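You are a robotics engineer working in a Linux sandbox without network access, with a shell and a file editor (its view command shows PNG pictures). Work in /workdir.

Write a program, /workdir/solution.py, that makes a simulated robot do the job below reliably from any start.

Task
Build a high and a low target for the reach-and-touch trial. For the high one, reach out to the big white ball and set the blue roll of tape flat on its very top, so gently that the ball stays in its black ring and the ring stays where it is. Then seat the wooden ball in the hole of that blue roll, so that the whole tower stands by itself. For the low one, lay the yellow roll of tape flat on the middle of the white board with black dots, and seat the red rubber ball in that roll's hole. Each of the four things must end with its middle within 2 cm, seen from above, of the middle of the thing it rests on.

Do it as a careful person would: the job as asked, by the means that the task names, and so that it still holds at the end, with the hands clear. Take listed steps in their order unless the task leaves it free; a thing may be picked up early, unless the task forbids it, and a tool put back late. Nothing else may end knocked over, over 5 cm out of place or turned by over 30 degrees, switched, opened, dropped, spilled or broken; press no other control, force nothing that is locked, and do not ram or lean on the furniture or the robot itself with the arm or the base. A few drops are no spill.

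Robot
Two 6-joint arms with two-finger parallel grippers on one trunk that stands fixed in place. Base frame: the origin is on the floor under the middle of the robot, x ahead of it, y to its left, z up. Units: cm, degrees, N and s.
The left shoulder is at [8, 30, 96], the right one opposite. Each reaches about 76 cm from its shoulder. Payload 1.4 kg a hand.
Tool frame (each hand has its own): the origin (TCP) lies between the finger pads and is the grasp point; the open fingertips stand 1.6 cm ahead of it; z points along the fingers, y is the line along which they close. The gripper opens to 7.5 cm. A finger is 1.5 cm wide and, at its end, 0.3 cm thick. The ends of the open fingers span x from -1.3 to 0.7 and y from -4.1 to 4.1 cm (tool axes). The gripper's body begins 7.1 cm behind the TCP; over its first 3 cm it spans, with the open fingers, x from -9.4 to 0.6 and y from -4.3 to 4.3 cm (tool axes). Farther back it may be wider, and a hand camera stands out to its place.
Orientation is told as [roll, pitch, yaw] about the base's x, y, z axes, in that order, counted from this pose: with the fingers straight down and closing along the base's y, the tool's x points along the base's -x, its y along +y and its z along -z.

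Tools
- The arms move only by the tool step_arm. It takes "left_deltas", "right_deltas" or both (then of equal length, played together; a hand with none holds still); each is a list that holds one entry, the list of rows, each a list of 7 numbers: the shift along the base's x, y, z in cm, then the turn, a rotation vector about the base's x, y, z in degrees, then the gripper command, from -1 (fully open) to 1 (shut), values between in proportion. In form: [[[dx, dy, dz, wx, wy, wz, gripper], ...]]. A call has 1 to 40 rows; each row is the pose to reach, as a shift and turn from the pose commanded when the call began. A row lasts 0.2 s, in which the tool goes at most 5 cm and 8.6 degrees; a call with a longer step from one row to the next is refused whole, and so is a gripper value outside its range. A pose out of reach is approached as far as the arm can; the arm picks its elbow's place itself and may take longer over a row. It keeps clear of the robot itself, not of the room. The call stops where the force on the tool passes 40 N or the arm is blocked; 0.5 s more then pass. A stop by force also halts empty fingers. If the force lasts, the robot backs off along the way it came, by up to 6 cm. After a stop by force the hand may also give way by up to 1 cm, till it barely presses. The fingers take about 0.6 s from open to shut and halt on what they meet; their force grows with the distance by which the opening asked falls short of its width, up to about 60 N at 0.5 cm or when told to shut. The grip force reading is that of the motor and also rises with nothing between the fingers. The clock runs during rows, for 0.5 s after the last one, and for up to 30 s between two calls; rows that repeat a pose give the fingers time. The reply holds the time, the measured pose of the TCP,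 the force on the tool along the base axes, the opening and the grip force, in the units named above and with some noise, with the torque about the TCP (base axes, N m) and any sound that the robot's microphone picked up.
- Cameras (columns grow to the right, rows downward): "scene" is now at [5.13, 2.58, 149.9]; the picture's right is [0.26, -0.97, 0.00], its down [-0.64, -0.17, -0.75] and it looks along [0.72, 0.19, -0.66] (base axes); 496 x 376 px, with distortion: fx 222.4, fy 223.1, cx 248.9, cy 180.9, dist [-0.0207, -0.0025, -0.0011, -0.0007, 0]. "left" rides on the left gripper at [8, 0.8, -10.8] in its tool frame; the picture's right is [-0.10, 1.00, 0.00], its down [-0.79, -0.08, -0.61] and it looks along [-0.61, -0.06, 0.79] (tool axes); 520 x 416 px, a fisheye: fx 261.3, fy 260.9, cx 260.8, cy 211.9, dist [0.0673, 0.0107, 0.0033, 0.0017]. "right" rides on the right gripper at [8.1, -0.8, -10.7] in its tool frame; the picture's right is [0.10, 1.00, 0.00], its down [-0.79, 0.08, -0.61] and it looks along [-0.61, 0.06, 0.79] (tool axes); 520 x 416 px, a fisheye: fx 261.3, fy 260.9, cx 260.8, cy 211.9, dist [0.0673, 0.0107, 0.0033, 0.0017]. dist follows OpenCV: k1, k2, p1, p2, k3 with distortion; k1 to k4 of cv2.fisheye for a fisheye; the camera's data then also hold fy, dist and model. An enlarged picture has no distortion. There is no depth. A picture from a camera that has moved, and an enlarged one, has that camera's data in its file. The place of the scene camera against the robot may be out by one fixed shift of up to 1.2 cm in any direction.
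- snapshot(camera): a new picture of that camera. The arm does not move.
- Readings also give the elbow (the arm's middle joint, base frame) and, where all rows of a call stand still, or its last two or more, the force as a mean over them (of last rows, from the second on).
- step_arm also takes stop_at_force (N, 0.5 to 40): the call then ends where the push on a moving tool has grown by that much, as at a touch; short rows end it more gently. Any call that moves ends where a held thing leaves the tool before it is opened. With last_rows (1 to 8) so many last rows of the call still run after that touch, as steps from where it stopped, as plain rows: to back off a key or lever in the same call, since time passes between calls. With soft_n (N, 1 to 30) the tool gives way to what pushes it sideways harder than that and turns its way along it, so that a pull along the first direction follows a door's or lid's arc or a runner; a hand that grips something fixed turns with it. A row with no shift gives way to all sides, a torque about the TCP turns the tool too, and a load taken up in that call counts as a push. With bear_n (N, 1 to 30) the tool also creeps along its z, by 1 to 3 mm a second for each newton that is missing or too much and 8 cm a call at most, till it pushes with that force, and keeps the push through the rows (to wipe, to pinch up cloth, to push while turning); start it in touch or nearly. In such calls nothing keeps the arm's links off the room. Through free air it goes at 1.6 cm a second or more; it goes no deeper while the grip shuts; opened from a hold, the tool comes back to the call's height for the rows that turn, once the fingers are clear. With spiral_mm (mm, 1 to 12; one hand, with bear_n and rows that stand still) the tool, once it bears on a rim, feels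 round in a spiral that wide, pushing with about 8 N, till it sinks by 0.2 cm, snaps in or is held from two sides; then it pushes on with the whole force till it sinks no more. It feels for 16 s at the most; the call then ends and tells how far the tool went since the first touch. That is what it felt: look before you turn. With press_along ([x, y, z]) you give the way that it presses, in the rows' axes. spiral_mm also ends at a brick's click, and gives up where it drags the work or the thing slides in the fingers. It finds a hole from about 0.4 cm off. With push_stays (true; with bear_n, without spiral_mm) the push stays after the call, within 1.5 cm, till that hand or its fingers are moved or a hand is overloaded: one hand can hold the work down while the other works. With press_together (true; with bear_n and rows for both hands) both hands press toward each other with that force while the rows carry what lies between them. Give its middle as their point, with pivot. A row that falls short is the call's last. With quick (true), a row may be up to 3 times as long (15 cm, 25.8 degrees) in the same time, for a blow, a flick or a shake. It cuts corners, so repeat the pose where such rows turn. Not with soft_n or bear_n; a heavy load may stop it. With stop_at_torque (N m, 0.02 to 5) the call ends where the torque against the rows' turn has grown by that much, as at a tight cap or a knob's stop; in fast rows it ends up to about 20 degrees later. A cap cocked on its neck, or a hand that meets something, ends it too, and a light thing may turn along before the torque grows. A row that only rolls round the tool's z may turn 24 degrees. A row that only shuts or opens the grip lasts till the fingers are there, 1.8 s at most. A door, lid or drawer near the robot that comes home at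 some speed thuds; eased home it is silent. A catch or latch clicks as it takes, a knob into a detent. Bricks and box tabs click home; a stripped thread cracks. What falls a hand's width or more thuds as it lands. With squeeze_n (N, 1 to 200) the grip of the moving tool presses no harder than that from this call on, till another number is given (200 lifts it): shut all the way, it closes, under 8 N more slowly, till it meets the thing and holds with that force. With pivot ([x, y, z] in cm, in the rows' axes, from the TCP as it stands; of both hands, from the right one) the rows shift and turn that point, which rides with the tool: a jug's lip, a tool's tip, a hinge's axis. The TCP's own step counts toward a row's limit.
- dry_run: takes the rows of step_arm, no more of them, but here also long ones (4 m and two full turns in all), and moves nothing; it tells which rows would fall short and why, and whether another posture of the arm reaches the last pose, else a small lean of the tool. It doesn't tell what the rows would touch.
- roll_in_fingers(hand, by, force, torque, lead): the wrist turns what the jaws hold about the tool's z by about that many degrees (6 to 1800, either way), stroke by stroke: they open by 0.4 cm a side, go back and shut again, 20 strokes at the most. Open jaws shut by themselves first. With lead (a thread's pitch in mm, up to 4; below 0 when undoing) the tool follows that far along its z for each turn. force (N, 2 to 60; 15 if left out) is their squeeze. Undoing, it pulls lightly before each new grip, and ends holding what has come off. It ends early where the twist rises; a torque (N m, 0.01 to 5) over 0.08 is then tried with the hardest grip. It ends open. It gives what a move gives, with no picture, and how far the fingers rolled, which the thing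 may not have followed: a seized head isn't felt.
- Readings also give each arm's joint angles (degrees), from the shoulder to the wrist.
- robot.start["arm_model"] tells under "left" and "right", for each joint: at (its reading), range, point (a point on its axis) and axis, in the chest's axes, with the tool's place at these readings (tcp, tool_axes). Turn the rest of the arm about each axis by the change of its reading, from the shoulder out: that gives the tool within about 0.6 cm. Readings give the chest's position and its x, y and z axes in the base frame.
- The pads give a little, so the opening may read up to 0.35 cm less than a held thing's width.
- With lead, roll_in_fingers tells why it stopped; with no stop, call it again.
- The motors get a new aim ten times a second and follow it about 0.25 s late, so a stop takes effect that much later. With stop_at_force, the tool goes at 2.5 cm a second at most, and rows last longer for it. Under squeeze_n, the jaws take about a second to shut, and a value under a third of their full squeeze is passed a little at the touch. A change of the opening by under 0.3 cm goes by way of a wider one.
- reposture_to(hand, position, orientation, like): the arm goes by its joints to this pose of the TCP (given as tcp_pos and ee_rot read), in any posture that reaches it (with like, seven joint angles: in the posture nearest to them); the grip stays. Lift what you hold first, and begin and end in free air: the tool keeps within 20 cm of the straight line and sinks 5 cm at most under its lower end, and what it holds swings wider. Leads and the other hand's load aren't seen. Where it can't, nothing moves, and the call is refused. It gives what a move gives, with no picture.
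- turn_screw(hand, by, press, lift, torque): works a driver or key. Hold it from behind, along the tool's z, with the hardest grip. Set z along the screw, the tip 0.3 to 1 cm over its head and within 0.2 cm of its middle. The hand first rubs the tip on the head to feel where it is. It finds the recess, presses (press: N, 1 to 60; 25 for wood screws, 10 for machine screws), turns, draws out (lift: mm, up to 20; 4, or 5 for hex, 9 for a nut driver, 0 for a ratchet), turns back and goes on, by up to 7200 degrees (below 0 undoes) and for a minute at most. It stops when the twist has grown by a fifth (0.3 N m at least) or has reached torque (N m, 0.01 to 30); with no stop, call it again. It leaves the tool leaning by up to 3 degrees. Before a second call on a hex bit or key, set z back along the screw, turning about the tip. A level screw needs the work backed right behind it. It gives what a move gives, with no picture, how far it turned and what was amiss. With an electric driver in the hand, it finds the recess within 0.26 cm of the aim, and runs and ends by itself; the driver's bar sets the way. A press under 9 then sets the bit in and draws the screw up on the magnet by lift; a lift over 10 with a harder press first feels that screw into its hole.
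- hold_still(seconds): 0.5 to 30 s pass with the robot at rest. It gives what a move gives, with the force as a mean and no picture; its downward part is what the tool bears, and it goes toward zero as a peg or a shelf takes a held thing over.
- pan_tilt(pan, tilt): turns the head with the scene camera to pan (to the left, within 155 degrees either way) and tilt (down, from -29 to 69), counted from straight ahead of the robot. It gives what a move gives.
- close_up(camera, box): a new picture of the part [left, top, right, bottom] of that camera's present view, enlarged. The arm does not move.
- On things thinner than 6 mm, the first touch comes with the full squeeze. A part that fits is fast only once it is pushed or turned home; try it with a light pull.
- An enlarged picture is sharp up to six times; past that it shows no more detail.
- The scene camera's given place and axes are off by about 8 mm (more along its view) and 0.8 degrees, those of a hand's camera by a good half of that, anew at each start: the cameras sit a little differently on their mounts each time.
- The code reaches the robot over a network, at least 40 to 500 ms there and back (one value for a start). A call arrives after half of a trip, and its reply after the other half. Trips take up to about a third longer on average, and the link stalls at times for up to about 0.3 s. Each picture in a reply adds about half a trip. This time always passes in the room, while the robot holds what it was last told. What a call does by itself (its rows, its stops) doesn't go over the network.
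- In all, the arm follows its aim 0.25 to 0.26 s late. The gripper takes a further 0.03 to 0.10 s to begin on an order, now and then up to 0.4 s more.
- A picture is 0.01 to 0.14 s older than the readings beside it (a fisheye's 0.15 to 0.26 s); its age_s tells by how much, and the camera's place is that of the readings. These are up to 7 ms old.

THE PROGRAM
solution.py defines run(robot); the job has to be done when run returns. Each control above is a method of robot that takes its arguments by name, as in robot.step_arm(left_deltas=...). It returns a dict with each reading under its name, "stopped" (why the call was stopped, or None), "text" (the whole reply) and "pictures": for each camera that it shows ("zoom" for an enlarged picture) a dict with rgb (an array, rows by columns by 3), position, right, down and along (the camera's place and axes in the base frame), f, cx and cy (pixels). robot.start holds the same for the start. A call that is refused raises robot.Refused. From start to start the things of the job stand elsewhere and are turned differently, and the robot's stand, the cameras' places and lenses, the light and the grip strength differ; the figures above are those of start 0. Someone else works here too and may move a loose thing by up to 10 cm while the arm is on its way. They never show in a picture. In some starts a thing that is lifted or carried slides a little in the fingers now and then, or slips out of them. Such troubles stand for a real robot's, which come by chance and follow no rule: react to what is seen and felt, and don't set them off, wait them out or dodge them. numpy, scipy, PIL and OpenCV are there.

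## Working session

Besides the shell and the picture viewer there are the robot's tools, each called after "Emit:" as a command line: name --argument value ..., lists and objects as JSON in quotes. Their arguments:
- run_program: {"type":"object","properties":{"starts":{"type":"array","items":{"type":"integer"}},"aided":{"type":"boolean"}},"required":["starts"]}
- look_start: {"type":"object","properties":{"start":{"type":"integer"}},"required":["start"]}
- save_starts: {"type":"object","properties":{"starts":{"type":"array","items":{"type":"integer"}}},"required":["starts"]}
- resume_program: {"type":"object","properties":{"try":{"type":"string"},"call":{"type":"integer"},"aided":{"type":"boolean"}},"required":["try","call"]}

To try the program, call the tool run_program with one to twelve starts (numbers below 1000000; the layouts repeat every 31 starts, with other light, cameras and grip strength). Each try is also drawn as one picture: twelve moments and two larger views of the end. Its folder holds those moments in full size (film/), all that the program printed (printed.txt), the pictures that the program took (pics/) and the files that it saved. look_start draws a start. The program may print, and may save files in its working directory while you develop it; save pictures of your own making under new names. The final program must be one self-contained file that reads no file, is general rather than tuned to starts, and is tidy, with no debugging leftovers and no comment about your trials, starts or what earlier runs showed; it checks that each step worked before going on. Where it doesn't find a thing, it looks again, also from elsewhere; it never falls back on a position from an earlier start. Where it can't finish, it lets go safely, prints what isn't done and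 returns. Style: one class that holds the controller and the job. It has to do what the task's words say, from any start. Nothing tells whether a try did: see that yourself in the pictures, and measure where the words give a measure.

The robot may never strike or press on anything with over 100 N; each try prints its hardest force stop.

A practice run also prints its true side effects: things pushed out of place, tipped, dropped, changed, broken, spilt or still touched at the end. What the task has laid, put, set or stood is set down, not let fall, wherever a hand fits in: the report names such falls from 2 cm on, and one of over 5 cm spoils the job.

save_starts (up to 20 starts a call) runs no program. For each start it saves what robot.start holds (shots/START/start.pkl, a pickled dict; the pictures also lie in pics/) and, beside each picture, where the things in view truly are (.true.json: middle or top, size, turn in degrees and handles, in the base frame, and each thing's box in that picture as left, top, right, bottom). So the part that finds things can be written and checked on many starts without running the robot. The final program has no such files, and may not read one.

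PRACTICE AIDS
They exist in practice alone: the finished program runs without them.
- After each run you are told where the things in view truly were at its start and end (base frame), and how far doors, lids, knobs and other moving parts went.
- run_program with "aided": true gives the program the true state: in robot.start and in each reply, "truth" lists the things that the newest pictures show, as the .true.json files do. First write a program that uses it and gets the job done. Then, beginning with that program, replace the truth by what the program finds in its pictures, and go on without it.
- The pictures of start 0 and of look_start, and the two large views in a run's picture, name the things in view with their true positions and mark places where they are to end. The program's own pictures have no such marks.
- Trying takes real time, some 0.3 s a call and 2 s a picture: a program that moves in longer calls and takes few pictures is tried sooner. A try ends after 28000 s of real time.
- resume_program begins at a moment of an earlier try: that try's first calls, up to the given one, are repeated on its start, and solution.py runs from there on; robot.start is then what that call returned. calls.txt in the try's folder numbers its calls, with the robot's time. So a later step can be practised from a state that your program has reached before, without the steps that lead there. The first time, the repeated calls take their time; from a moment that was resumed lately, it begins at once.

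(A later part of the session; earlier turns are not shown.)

```bash
cd /workdir && sed -n 800,1200p dev/prog.py; cat dev/mk.sh; cat dev/tail.py
```

```text
    def survey(self):
        """Maps all things anew with the head camera; the hands' cameras look for what it misses."""
        former, self.things = self.things, {}
        for whole, wide in self.head_views():
            for wanted in ABOVE_TABLE:
                leads = self.leads(wide, wanted, former.get(wanted))
                while wanted not in self.things and (lead := next(leads, None)) is not None:
                    pic = self.head_picture(whole, project(whole, lead), 1 / 6)
                    for name in ABOVE_TABLE:
                        fit = self.spot(pic, name, self.things.get(name, former.get(name)))
                        if fit and name not in self.things and framed(pic, extent(name, fit, pic["position"])):
                            self.things[name] = fit
            self.settle(whole)
            if len(self.things) == len(ABOVE_TABLE):
                return
        for arm in self.arms:
            self.look(arm)

    def survey_at_rest(self):
        """Surveys again for as long as something is not where it was last seen or left."""
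        for _ in range(8):
            former = self.things
            self.survey()
            if all(name in former and np.linalg.norm(fit["centre"] - former[name]["centre"]) < 1
                   for name, fit in self.things.items()):
                return
            self.reading = self.robot.hold_still(seconds=2)

    def look(self, arm, focus=None):
        """Measures the load and the things around with the hand's camera. Tells whether it saw the focus."""
        tcp, axes = self.pose(arm)
        if (tcp + axes @ arm.mount["position"])[2] < self.level - 0.2:
            return False  # The table's edge is in the way.
        pic = prepare(self.robot.snapshot(camera=arm.side)["pictures"][arm.side])
        if arm.mount_hit < 0.85 and self.opening(arm) > 7.4:
            mount, hit = fit_mount(dict(pic, **arm.given_mount))
            if hit > arm.mount_hit:
                arm.mount, arm.mount_hit = mount, hit
        if arm.held:
            pic.update(arm.mount)
            arm.load = find(pic, arm.held, lambda centre, slack: np.linalg.norm(centre) < 3 * slack,
                            arm.load, [arm.load["axis"]]) or arm.load
            hide(pic, extent(arm.held, arm.load, pic["position"]))
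        pic.update(position=tcp + axes @ arm.mount["position"], axes=axes @ arm.mount["axes"])
        between = [name for name, fit in self.things.items() if np.linalg.norm(fit["centre"] - tcp) < 2.5]
        seen = {name: self.spot(pic, name, self.things[name], 11, 0.1) for name in between if name != arm.held}
        finger = np.vstack([FINGER, FINGER_ROOT]) - [0, (7.5 - self.opening(arm)) / 2, 0]
        for side in (1, -1):
            hide(pic, tcp + finger * [1, side, 1] @ axes.T)
        for name in ABOVE_TABLE:
            if name != arm.held and name not in seen:
                seen[name] = self.spot(pic, name, self.things.get(name), 11, 0.1)
        least_hit = dict.fromkeys(seen, 0.5)
        if seen.get(focus):
            least_hit[focus] = 0.3 if np.linalg.norm(seen[focus]["centre"] - self.things[focus]["centre"]) < 3 else 0.7
        seen = {name: fit for name, fit in seen.items() if fit and fit.get("hit", 1) > least_hit[name]}
        strays = self.register(arm, pic, seen)
        new_tcp, new_axes = self.pose(arm)
        swing = new_axes @ axes.T
        for name, fit in seen.items():
            near = np.linalg.norm(fit["centre"] - pic["position"]) < 35 or name not in self.things
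            if name == focus or (name in strays and near and fit.get("hit", 1) > 0.75):
                moved = {key: swing @ fit[key] for key in ("axis", "length") if key in fit}
                if "ball" in name:
                    moved["axis"] = UP
                self.things[name] = dict(moved, centre=new_tcp + swing @ (fit["centre"] - tcp))
        return focus in seen

    def register(self, arm, pic, seen):
        """Corrects the arm's skew and shift by where it sees the mapped things. Returns those that don't fit."""
        tcp, axes = self.pose(arm)
        sights = []
        for name, fit in seen.items():
            if name in self.things:
                way = fit["centre"] - pic["position"]
                far = np.linalg.norm(way)
                depth = way * far / pic["f"] / RADIUS.get(name, 6) * 0.35 / fit.get("hit", 1) ** 2
                sights.append((name, self.things[name]["centre"] - fit["centre"],
                               np.c_[np.radians(np.cross(np.eye(3), fit["centre"] - tcp)).T, np.eye(3)],
                               (0.15 + 0.004 * far) ** 2 * np.eye(3) + np.outer(depth, depth)))
        if "board" in seen:
            normal = seen["board"]["axis"]
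            sights.append((None, UP - normal, np.c_[np.radians(np.cross(np.eye(3), normal)).T, np.zeros((3, 3))],
                           1e-4 * np.eye(3)))

        def update(chosen, doubt, penalty):
            sure = np.linalg.inv(doubt) + sum(h.T @ np.linalg.solve(noise, h) for _, _, h, noise in chosen)
            pull = sum((h.T @ np.linalg.solve(noise, miss) for _, miss, h, noise in chosen), np.zeros(6))
            change = np.linalg.solve(sure, pull)
            rest = sum(miss @ np.linalg.solve(noise, miss) for _, miss, _, noise in chosen) - pull @ change
            return rest + penalty - 20 * len(chosen), change, np.linalg.inv(sure), [sight[0] for sight in chosen]

        updates = [update(chosen, *belief) for belief in ((arm.doubt, 0), (FIRST_DOUBT, 25))
                   for count in range(len(sights) + 1) for chosen in combinations(sights, count)]
        _, change, arm.doubt, fitting = min(updates, key=lambda candidate: candidate[0])
        arm.skew, arm.shift = arm.skew @ turn(change[:3] @ axes), arm.shift + change[3:]
        return set(seen) - set(fitting)

    def calibrate(self, arm):
        """Shows the hand's camera the board and the things around it from near by, to learn where the hand truly is."""
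        yaw, board = -30 * np.sign(arm.foot[1]), self.things["board"]["centre"]
        for back in (8, 4):
            self.travel(arm, board + turn(UP * yaw) @ [-back, 0, 13], hand_axes(yaw, 30))
            if self.look(arm, "board"):
                return

    # Planning

    def room(self, tcp, axes, ignored, load=0):
        """Least distance from the hand at these poses to the table, the apparatus and the things."""
        spheres = np.vstack([BODY_SPHERES, FINGER_SPHERES, [0, 0, 0, load]])
        points = tcp[..., None, :] + spheres[:, :3] @ np.swapaxes(axes, -1, -2)
        cells, height = cell_of(points), points[..., 2] - self.level
        gaps = np.hypot(sample(self.from_apparatus, cells), np.maximum(height - APPARATUS_HEIGHT, 0))
        to_table = np.hypot(np.minimum(sample(self.inward, cells), 0), np.maximum(height, 0))
        gaps = np.where(np.arange(len(spheres)) < len(BODY_SPHERES), np.minimum(gaps, to_table), gaps)
        for name in set(self.things) - {"board", *ignored}:
            way = points - self.things[name]["centre"]
            if "ball" in name:
                gaps = np.minimum(gaps, np.linalg.norm(way, axis=-1) - RADIUS[name])
            else:
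                gaps = np.minimum(gaps, np.maximum(np.hypot(way[..., 0], way[..., 1]) - RADIUS[name],
                                                   way[..., 2] - ROLL_HALF))
        return (gaps - spheres[:, 3]).min(-1)

    def effort(self, arm, name, centre):
        """How awkward each of the GRIPS is for taking or leaving the thing there; infinite where it can't be done."""
        stack = {name} | {other for other, fit in self.things.items() if flat(fit["centre"] - centre) < 2.5}
        cost = ((TILTS - 30) / 30) ** 2 + sum(2 * np.exp(-5 * np.sum((GRIPS - axes) ** 2, axis=(2, 3)))
                                              for tcp, axes in self.failed_poses if flat(tcp - centre) < 3)
        for tcp in way_in(grip_point(name, centre, GRIPS), GRIPS):
            joints = self.joints(arm, tcp, GRIPS)
            spare, room = np.minimum(joints - LOW, HIGH - joints).min(-1), self.room(tcp, GRIPS, stack)
            cost = (cost + np.where((spare < 2) | (room < 0.3), np.inf, 0) + (np.maximum(22 - spare, 0) / 12) ** 2
                    + np.maximum(2.5 - room, 0) ** 2 + (joints[..., 4] / 70) ** 2 + (joints[..., 5] / 100) ** 2)
        return cost

    def spare_spots(self, name):
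        """Free places on the near part of the table, the nearest to the thing first."""
        spots = np.mgrid[20:80:2.0, -50:50:2.0, 0:1].reshape(3, -1).T + UP * (self.level + ABOVE_TABLE[name])
        free = (sample(self.inward, cell_of(spots)) > 5.5) & (sample(self.from_apparatus, cell_of(spots)) > 6)
        free &= spots[:, 0] < max(fit["centre"][0] for fit in self.things.values()) - 8
        for other in set(self.things) - {name}:
            away = np.linalg.norm((spots - self.things[other]["centre"])[:, :2], axis=1)
            free &= away > RADIUS[name] + RADIUS.get(other, 8) + 2.5
        return sorted(spots[free], key=lambda spot: flat(spot - self.things[name]["centre"]))[:50]

    def route(self, name, goal):
        """The arm and grip for a thing, and the spare spot to take it to if it can't go straight to the goal."""
        def efforts(centre):
            return np.array([self.effort(arm, name, centre) for arm in self.arms])

        def leg(take, leave):
            return take + leave.min(axis=(1, 2) if "ball" in name else 1, keepdims=True)

        axis = self.things[name]["axis"]
        here = efforts(self.things[name]["centre"]) + (np.degrees(GRIPS[..., 1] @ axis) / 4) ** 2
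        if lean_of(axis) > 20:
            goal = None
        there = np.zeros_like(here) if goal is None else efforts(goal)
        options = [(leg(here, there) + (np.inf if goal is None else 0), None)]
        if options[0][0].min() > 10:
            for spot in self.spare_spots(name):
                between = efforts(spot)
                options.append((leg(here, between) + leg(between, there).min() + 2, spot))
        cost, spot = min(options, key=lambda option: option[0].min())
        if np.isinf(cost.min()):
            raise RuntimeError(f"no hand can move the {name}")
        side, *grip = np.unravel_index(cost.argmin(), cost.shape)
        return self.arms[side], GRIPS[tuple(grip)], spot

    # The job

    def seat(self, name):
        """Where the thing's middle belongs."""
        base = self.things[RESTS_ON[name]]
        return base["centre"] + RISE[name] * base["axis"] * np.sign(base["axis"][2])

    def rests(self, name, share=1.0):
        """Whether the thing lies on its seat, within that share of its slack."""
        if not {name, RESTS_ON.get(name)} <= set(self.things):
            return False
        off = self.things[name]["centre"] - self.seat(name)
        return misfit(off, (share * SEAT_SLACK[name], 0.9)) < 1 and lean_of(self.things[name]["axis"]) < 20

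    def home_in(self, arm, focus, target, axes, stages, turn_slack=4):
        """Brings the TCP down by stages onto target(), which each picture corrects.

        Returns False if a new plan is needed: the focus has moved or is lost from sight, or the load has turned.
        """
        planned, load = target(), arm.load

        def outdated():
            turned = arm.held and angle(arm.load["axis"], load["axis"]) > turn_slack
            return turned or np.linalg.norm(target() - planned) > 2

        outlook = way_in(planned, axes)[0]
        for station in (outlook, outlook + 5 * UP, outlook + 6 * (UP - np.cross(axes[:, 1], UP))):
            self.travel(arm, station, axes)
            if self.look(arm, focus) or not focus:
                break
        else:
            self.failed_poses.append((planned, axes))
            raise RuntimeError(f"the {arm.side} hand does not see the {focus}")
        if outdated():
            return False
        if station is not outlook:
            self.travel(arm, outlook, axes)
        # On a slight slant the shoulder keeps turning one way, so that its friction does not change sides.
        slant = UP - 0.2 * unit((planned - arm.foot) * [1, 1, 0])
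        for top, slack in stages:
            for height in top * 0.85 ** np.arange(4):
                self.reach(arm, target() + height * slant, axes)
                seen = self.look(arm, focus)
                if outdated() or (arm.held and focus in RADIUS and not seen and top > 1):
                    return False
                off = target() + height * slant - self.pose(arm)[0]
                if misfit(off, slack) < 1:
                    break
            if misfit(off, np.add(slack, 0.35 if focus else 1.4)) > 1:
                self.failed_poses.append((planned, axes))
                raise RuntimeError(f"the {arm.side} hand does not get to its aim")
        return True

    def back_out(self, arm):
        tcp, axes = self.pose(arm)
        self.drive(arm, self.line(arm, [(station, axes) for station in way_in(tcp, axes)[1::-1]], 0.9))

    def pick(self, arm, name, axes):
        """Grips and lifts the thing. Returns False if it turns out to lie elsewhere."""
        if not self.home_in(arm, name, lambda: grip_point(name, self.things[name]["centre"], axes), axes,
                            PICK_STAGES):
            return False
        tcp, axes = self.pose(arm)
        self.set_grip(arm, [1.0] * 4, squeeze_n=SQUEEZE)
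        if abs(self.opening(arm) - 2 * RADIUS[name] + 0.25) > 0.6:
            self.failed_poses.append((tcp, axes))
            self.release(arm)
            raise RuntimeError(f"the fingers missed the {name}")
        arm.held, arm.load = name, dict(centre=(self.things[name]["centre"] - tcp) @ axes * [1, 0, 1], axis=UP @ axes)
        self.back_out(arm)
        self.look(arm)
        return True

    def place(self, arm, spot=None):
        """Sets the load on its seat, or on a spot of the table, and lets go."""
        name = arm.held

        def goal():
            return self.seat(name) if spot is None else spot

        def target():
            """The TCP's place, raised so that no fingertip, and no edge of a leaning roll, presses on what is below."""
            if "roll" in name:
                lift = RADIUS[name] * np.sin(np.radians(max(lean_of(axes @ arm.load["axis"]) - 3, 0)))
            else:
                gap = RISE[name] - ROLL_HALF + (axes @ (FINGERTIP - arm.load["centre"]))[2]
                lift = max(0.15, 0.45 - gap) if spot is None else 0
            return goal() + lift * UP - axes @ arm.load["centre"]

        for turn_slack in (4, 4, 6, 8, 10, 12):
            lean = lean_of(GRIPS @ arm.load["axis"]) * ("roll" in name)
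            cost = self.effort(arm, name, goal()) + (lean / 2.5) ** 2
            grip = np.unravel_index(cost.argmin(), cost.shape)
            if np.isinf(cost[grip]) or (spot is None and lean[grip] > 12):
                break
            axes = GRIPS[grip]
            if self.home_in(arm, RESTS_ON[name] if spot is None else None, target, axes, PLACE_STAGES, turn_slack):
                self.things[name] = dict(centre=goal(), axis=UP)
                self.fallen.discard(name)
                self.release(arm)
                self.back_out(arm)
                return
        raise RuntimeError(f"the {name} can't be set down there as it is held")

    def transfer(self, name, to_seat):
        """Takes a thing toward its seat, or out of the way."""
        for _ in range(3):
            arm, axes, spot = self.route(name, self.seat(name) if to_seat else None)
            self.clear_hands(but=arm)
            if self.pick(arm, name, axes):
                self.place(arm, spot)
                return

    def attempt(self, step, *arguments, **options):
        """Runs a step and reports its failure instead of raising it, so that the hands can still be cleared."""
        try:
            step(*arguments, **options)
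        except Exception as trouble:
            print(f"Trouble: {trouble}.")

    def put_back(self, arm):
        """Sets the load down where it came from, else on a spare spot, else on whatever lies below it."""
        for spot in [self.things[arm.held]["centre"], *self.spare_spots(arm.held)[::10]]:
            if arm.held:
                self.attempt(self.place, arm, spot)
        if arm.held:
            tcp, axes = self.pose(arm)
            path = self.line(arm, [(np.array([*tcp[:2], self.level + ABOVE_TABLE[arm.held]]), axes)], 1.2)
            self.attempt(self.drive, arm, path, stop_at_force=15)
            self.release(arm)

    def withdraw(self, arm):
        if arm.held:
            self.put_back(arm)
        self.rise(arm, 2)
        arm.grip = -1.0
        self.travel(arm, *self.resting_pose(arm))

    def clear_hands(self, but=None):
        """Puts down what is still held and takes the hands to their resting poses."""
        for arm in self.arms:
            for _ in range(3):
                if arm is not but and np.linalg.norm(self.pose(arm)[0] - self.resting_pose(arm)[0]) > 4:
                    self.attempt(self.withdraw, arm)

    def next_move(self, tries):
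        """The first thing in the job's order that has to move, and whether to its seat; None when nothing is left."""
        for roll, ball in (("blue roll", "wooden ball"), ("yellow roll", "red ball")):
            loaded = self.rests(ball)
            if roll in self.fallen or not self.rests(roll, (0.95 if loaded else 0.55) + 0.06 * tries[roll]):
                if {roll, RESTS_ON[roll]} <= set(self.things) and max(tries[roll], tries[ball]) < 8:
                    return (ball, False) if loaded else (roll, True)
            elif (ball in self.fallen or not loaded) and ball in self.things and tries[ball] < 8:
                return ball, True
        return None

    def build(self):
        for arm in self.arms:
            tcp, _ = self.pose(arm)
            self.drive(arm, self.line(arm, [(tcp + 12 * UP, hand_axes(0, 10)), self.resting_pose(arm)], 2.8))
        self.find_level()
        self.survey()
        self.inward, self.from_apparatus = table_plan(next(self.head_views())[1], self.level, self.things)
        for arm in self.arms:
            self.clear_hands(but=arm)
            self.calibrate(arm)
        tries = dict.fromkeys(RESTS_ON, 0)
        while move := self.next_move(tries):
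            tries[move[0]] += 1
            self.attempt(self.transfer, *move)
            self.clear_hands()
            self.survey_at_rest()

    def run(self):
        self.attempt(self.build)
        self.clear_hands()
        for name, base in RESTS_ON.items():
            if not self.rests(name, 1.25):
                print(f"Not done: the {name} does not rest on the middle of the {base}.")


def run(robot):
    TargetBuilder(robot).run()
cd /workdir/dev; cat prog.py tail.py | sed "s/^TEST = ''/TEST = '$1'/" > ../solution.py; python3 -c "import sys;sys.path.insert(0,'..');import solution"


# ---- practice only
import pickle, traceback, time
TEST = ''
def run(robot):
    rng = np.random.default_rng(int(robot.start['pictures']['scene']['rgb'].sum()))
    np.set_printoptions(precision=2, suppress=True, linewidth=250)
    L = open('log.txt', 'w'); calls = []; S = dict(n=0, truth={}, t=0)
    def say(*a): print(f"[{S['n']} {S['t']:.0f}s]", *a, file=L, flush=True)
    def note(r):
        T = {}
        for t in r.get('truth') or []:
            n, c = t['name'], np.array(t.get('centre', t.get('top', [0, 0, 0])), float)
            if n == 'insulating tape': n = 'blue roll' if c[1] < S.get('by', 0) - 6 else 'yellow roll'
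            if n == 'dot calibration board': n = 'board'; S.setdefault('by', c[1]); c = c + [0, 0, .3]
            if n in ABOVE_TABLE: T[n] = c
        for n, c in T.items():
            o = S['truth'].get(n)
            if o is not None and np.linalg.norm(o - c) > 0.09: say('   TRUE', n, c, 'moved', c - o)
            S['truth'][n] = c
    class Proxy:
        start = robot.start; Refused = robot.Refused
        def __getattr__(s, name):
            def f(**k):
                r = getattr(robot, name)(**k); S['n'] += 1; S['t'] = r.get('t', S['t'])
                calls.append((name, k, {a: b for a, b in r.items() if a != 'pictures'})); note(r)
                extra = {a: b for a, b in r.items() if a not in robot.start and a not in ('pictures', 'truth') and 'mean' not in a and 'allow' not in a}
                if r.get('stopped') or (extra and name == 'step_arm'): say('   REPLY', r.get('stopped'), extra)
                return r
            return f
    note(robot.start); note(robot.start)
    class B(TargetBuilder):
        def survey(s):
            super().survey()
            say('SURVEY level %.2f' % s.level, 'missing', set(ABOVE_TABLE) - set(s.things))
            o = s.things['board']['centre'] - S['truth']['board'] if 'board' in S['truth'] and 'board' in s.things else None
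            for n, f in s.things.items():
                say('   ', n, f['centre'], 'ax', f['axis'][:2], 'hit %.2f' % f.get('hit', 1), f.get('margin', ''),
                    ('err', f['centre'] - o - S['truth'][n]) if o is not None and n in S['truth'] else '',
                    ('seat off', f['centre'] - s.seat(n)) if n in RESTS_ON and s.rests(n, 3) else '')
        def register(s, arm, pic, seen):
            t0, a0 = s.pose(arm); r = super().register(arm, pic, seen); t1, a1 = s.pose(arm)
            say('  look', arm.side, 'tcp', t1, 'skew', turn_of(arm.skew), 'shift', arm.shift, 'mh %.2f' % arm.mount_hit, 'w', s.opening(arm), 'STRAY %s' % r if r else '',
                'load %s tilt %.1f side %.1f hit %.2f' % (arm.load['centre'], np.degrees(np.arctan2(*-arm.load['axis'][::2])), np.degrees(arm.load['axis'][1]), arm.load.get('hit', 0)) if arm.held else '')
            say('       ', ' '.join(f"{n[:2]}{t1 + a1 @ a0.T @ (f['centre'] - t0) - s.things[n]['centre']}{f.get('hit', 1):.2f}" for n, f in seen.items() if n in s.things))
            return r
        def reach(s, arm, tcp, axes, *a):
            n = S['n']; super().reach(arm, tcp, axes, *a)
            say('  reach', tcp, 'err', s.pose(arm)[0] - tcp, turn_of(s.pose(arm)[1] @ axes.T), 'calls', S['n'] - n)
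        def route(s, name, goal):
            t = time.process_time(); arm, axes, spot = super().route(name, goal)
            say('ROUTE', name, arm.side, yt(axes), 'spot', spot, 'cpu %.1f' % (time.process_time() - t)); return arm, axes, spot
        def home_in(s, arm, focus, target, axes, *a):
            say('HOME', arm.held, '->', focus, yt(axes), target(), 'q', s.joints(arm, target(), axes), 'room %.1f' % s.room(target(), axes, {arm.held, focus, 'white ball' if focus == 'blue roll' and arm.held else None}))
            r = super().home_in(arm, focus, target, axes, *a); say('HOMED', r, target() - s.pose(arm)[0]); return r
        def set_grip(s, arm, *a, **k):
            super().set_grip(arm, *a, **k); say('GRIP', s.opening(arm), s.reading[arm.side + '_finger_force'], s.pose(arm)[0])
        def travel(s, arm, tcp, axes):
            if 'drop' in TEST and arm.held and arm.held not in S and np.linalg.norm(tcp - s.pose(arm)[0]) > 8:
                S[arm.held] = 1; S['drop'] = rng.uniform(.1, .95)
            super().travel(arm, tcp, axes)
        def send(s, arm, aims, grips, **k):
            if 'drop' in S:
                n = int(S.pop('drop') * (len(aims) - 3)); arm.grip = -1.0
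                say('FORCED DROP', arm.held, n); arm.held = None; super().send(arm, aims[:n + 3], [1] * n + [-1] * 3)
                raise RuntimeError('forced drop')
            super().send(arm, aims, grips, **k)
        def next_move(s, tries):
            if 'redo' in TEST and s.rests('wooden ball') and 'redo' not in S:
                S['redo'] = 1; say('FORCED REDO'); return 'wooden ball', False
            if S.get('redo') == 1:
                S['redo'] = 2; return 'blue roll', True
            return super().next_move(tries)
        def transfer(s, *a):
            if 'edge' in TEST and a[0] == 'yellow roll' and 'edge' not in S:
                S['edge'] = 1; arm = s.arms[0]; s.pick(arm, a[0], hand_axes(-25, 40)); A = hand_axes(rng.uniform(-15, 15), -42)
                spot = s.things['red ball']['centre'] + [-3, 13, .5]
                s.travel(arm, spot + 6 * UP, A)
                for h in (2, 0, 0): s.reach(arm, spot + h * UP - A @ arm.load['centre'], A)
                say('FORCED EDGE', s.joints(arm)); s.release(arm); s.rise(arm, 8); return
            if 'move' in TEST and 'm' + a[0] not in S:
                S['m' + a[0]] = 1; n = rng.choice([a[0], a[0], RESTS_ON[a[0]]]); d = turn(UP * rng.uniform(0, 360)) @ [rng.uniform(2, 10), 0, 0]
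                s.things[n]['centre'] = s.things[n]['centre'] + d; say('FORCED MOVE', n, d)
            try: super().transfer(*a)
            except Exception as e: say('TROUBLE', e if isinstance(e, RuntimeError) else traceback.format_exc()); raise
    def yt(R): return 'yaw %.0f tilt %.0f' % (np.degrees(np.arctan2(-R[0, 1], R[1, 1])), np.degrees(np.arccos(-R[2, 2])))
    try: B(Proxy()).run()
    except Exception: say(traceback.format_exc()); print(traceback.format_exc()[-600:])
    say('END cpu %.0f' % time.process_time())
    pickle.dump(robot.start, open('start.pkl', 'wb'))
    pickle.dump(calls, open('calls.pkl', 'wb'))
```

```bash
cd /workdir && sh dev/mk.sh && wc -l solution.py
```

```text
1245 solution.py
```

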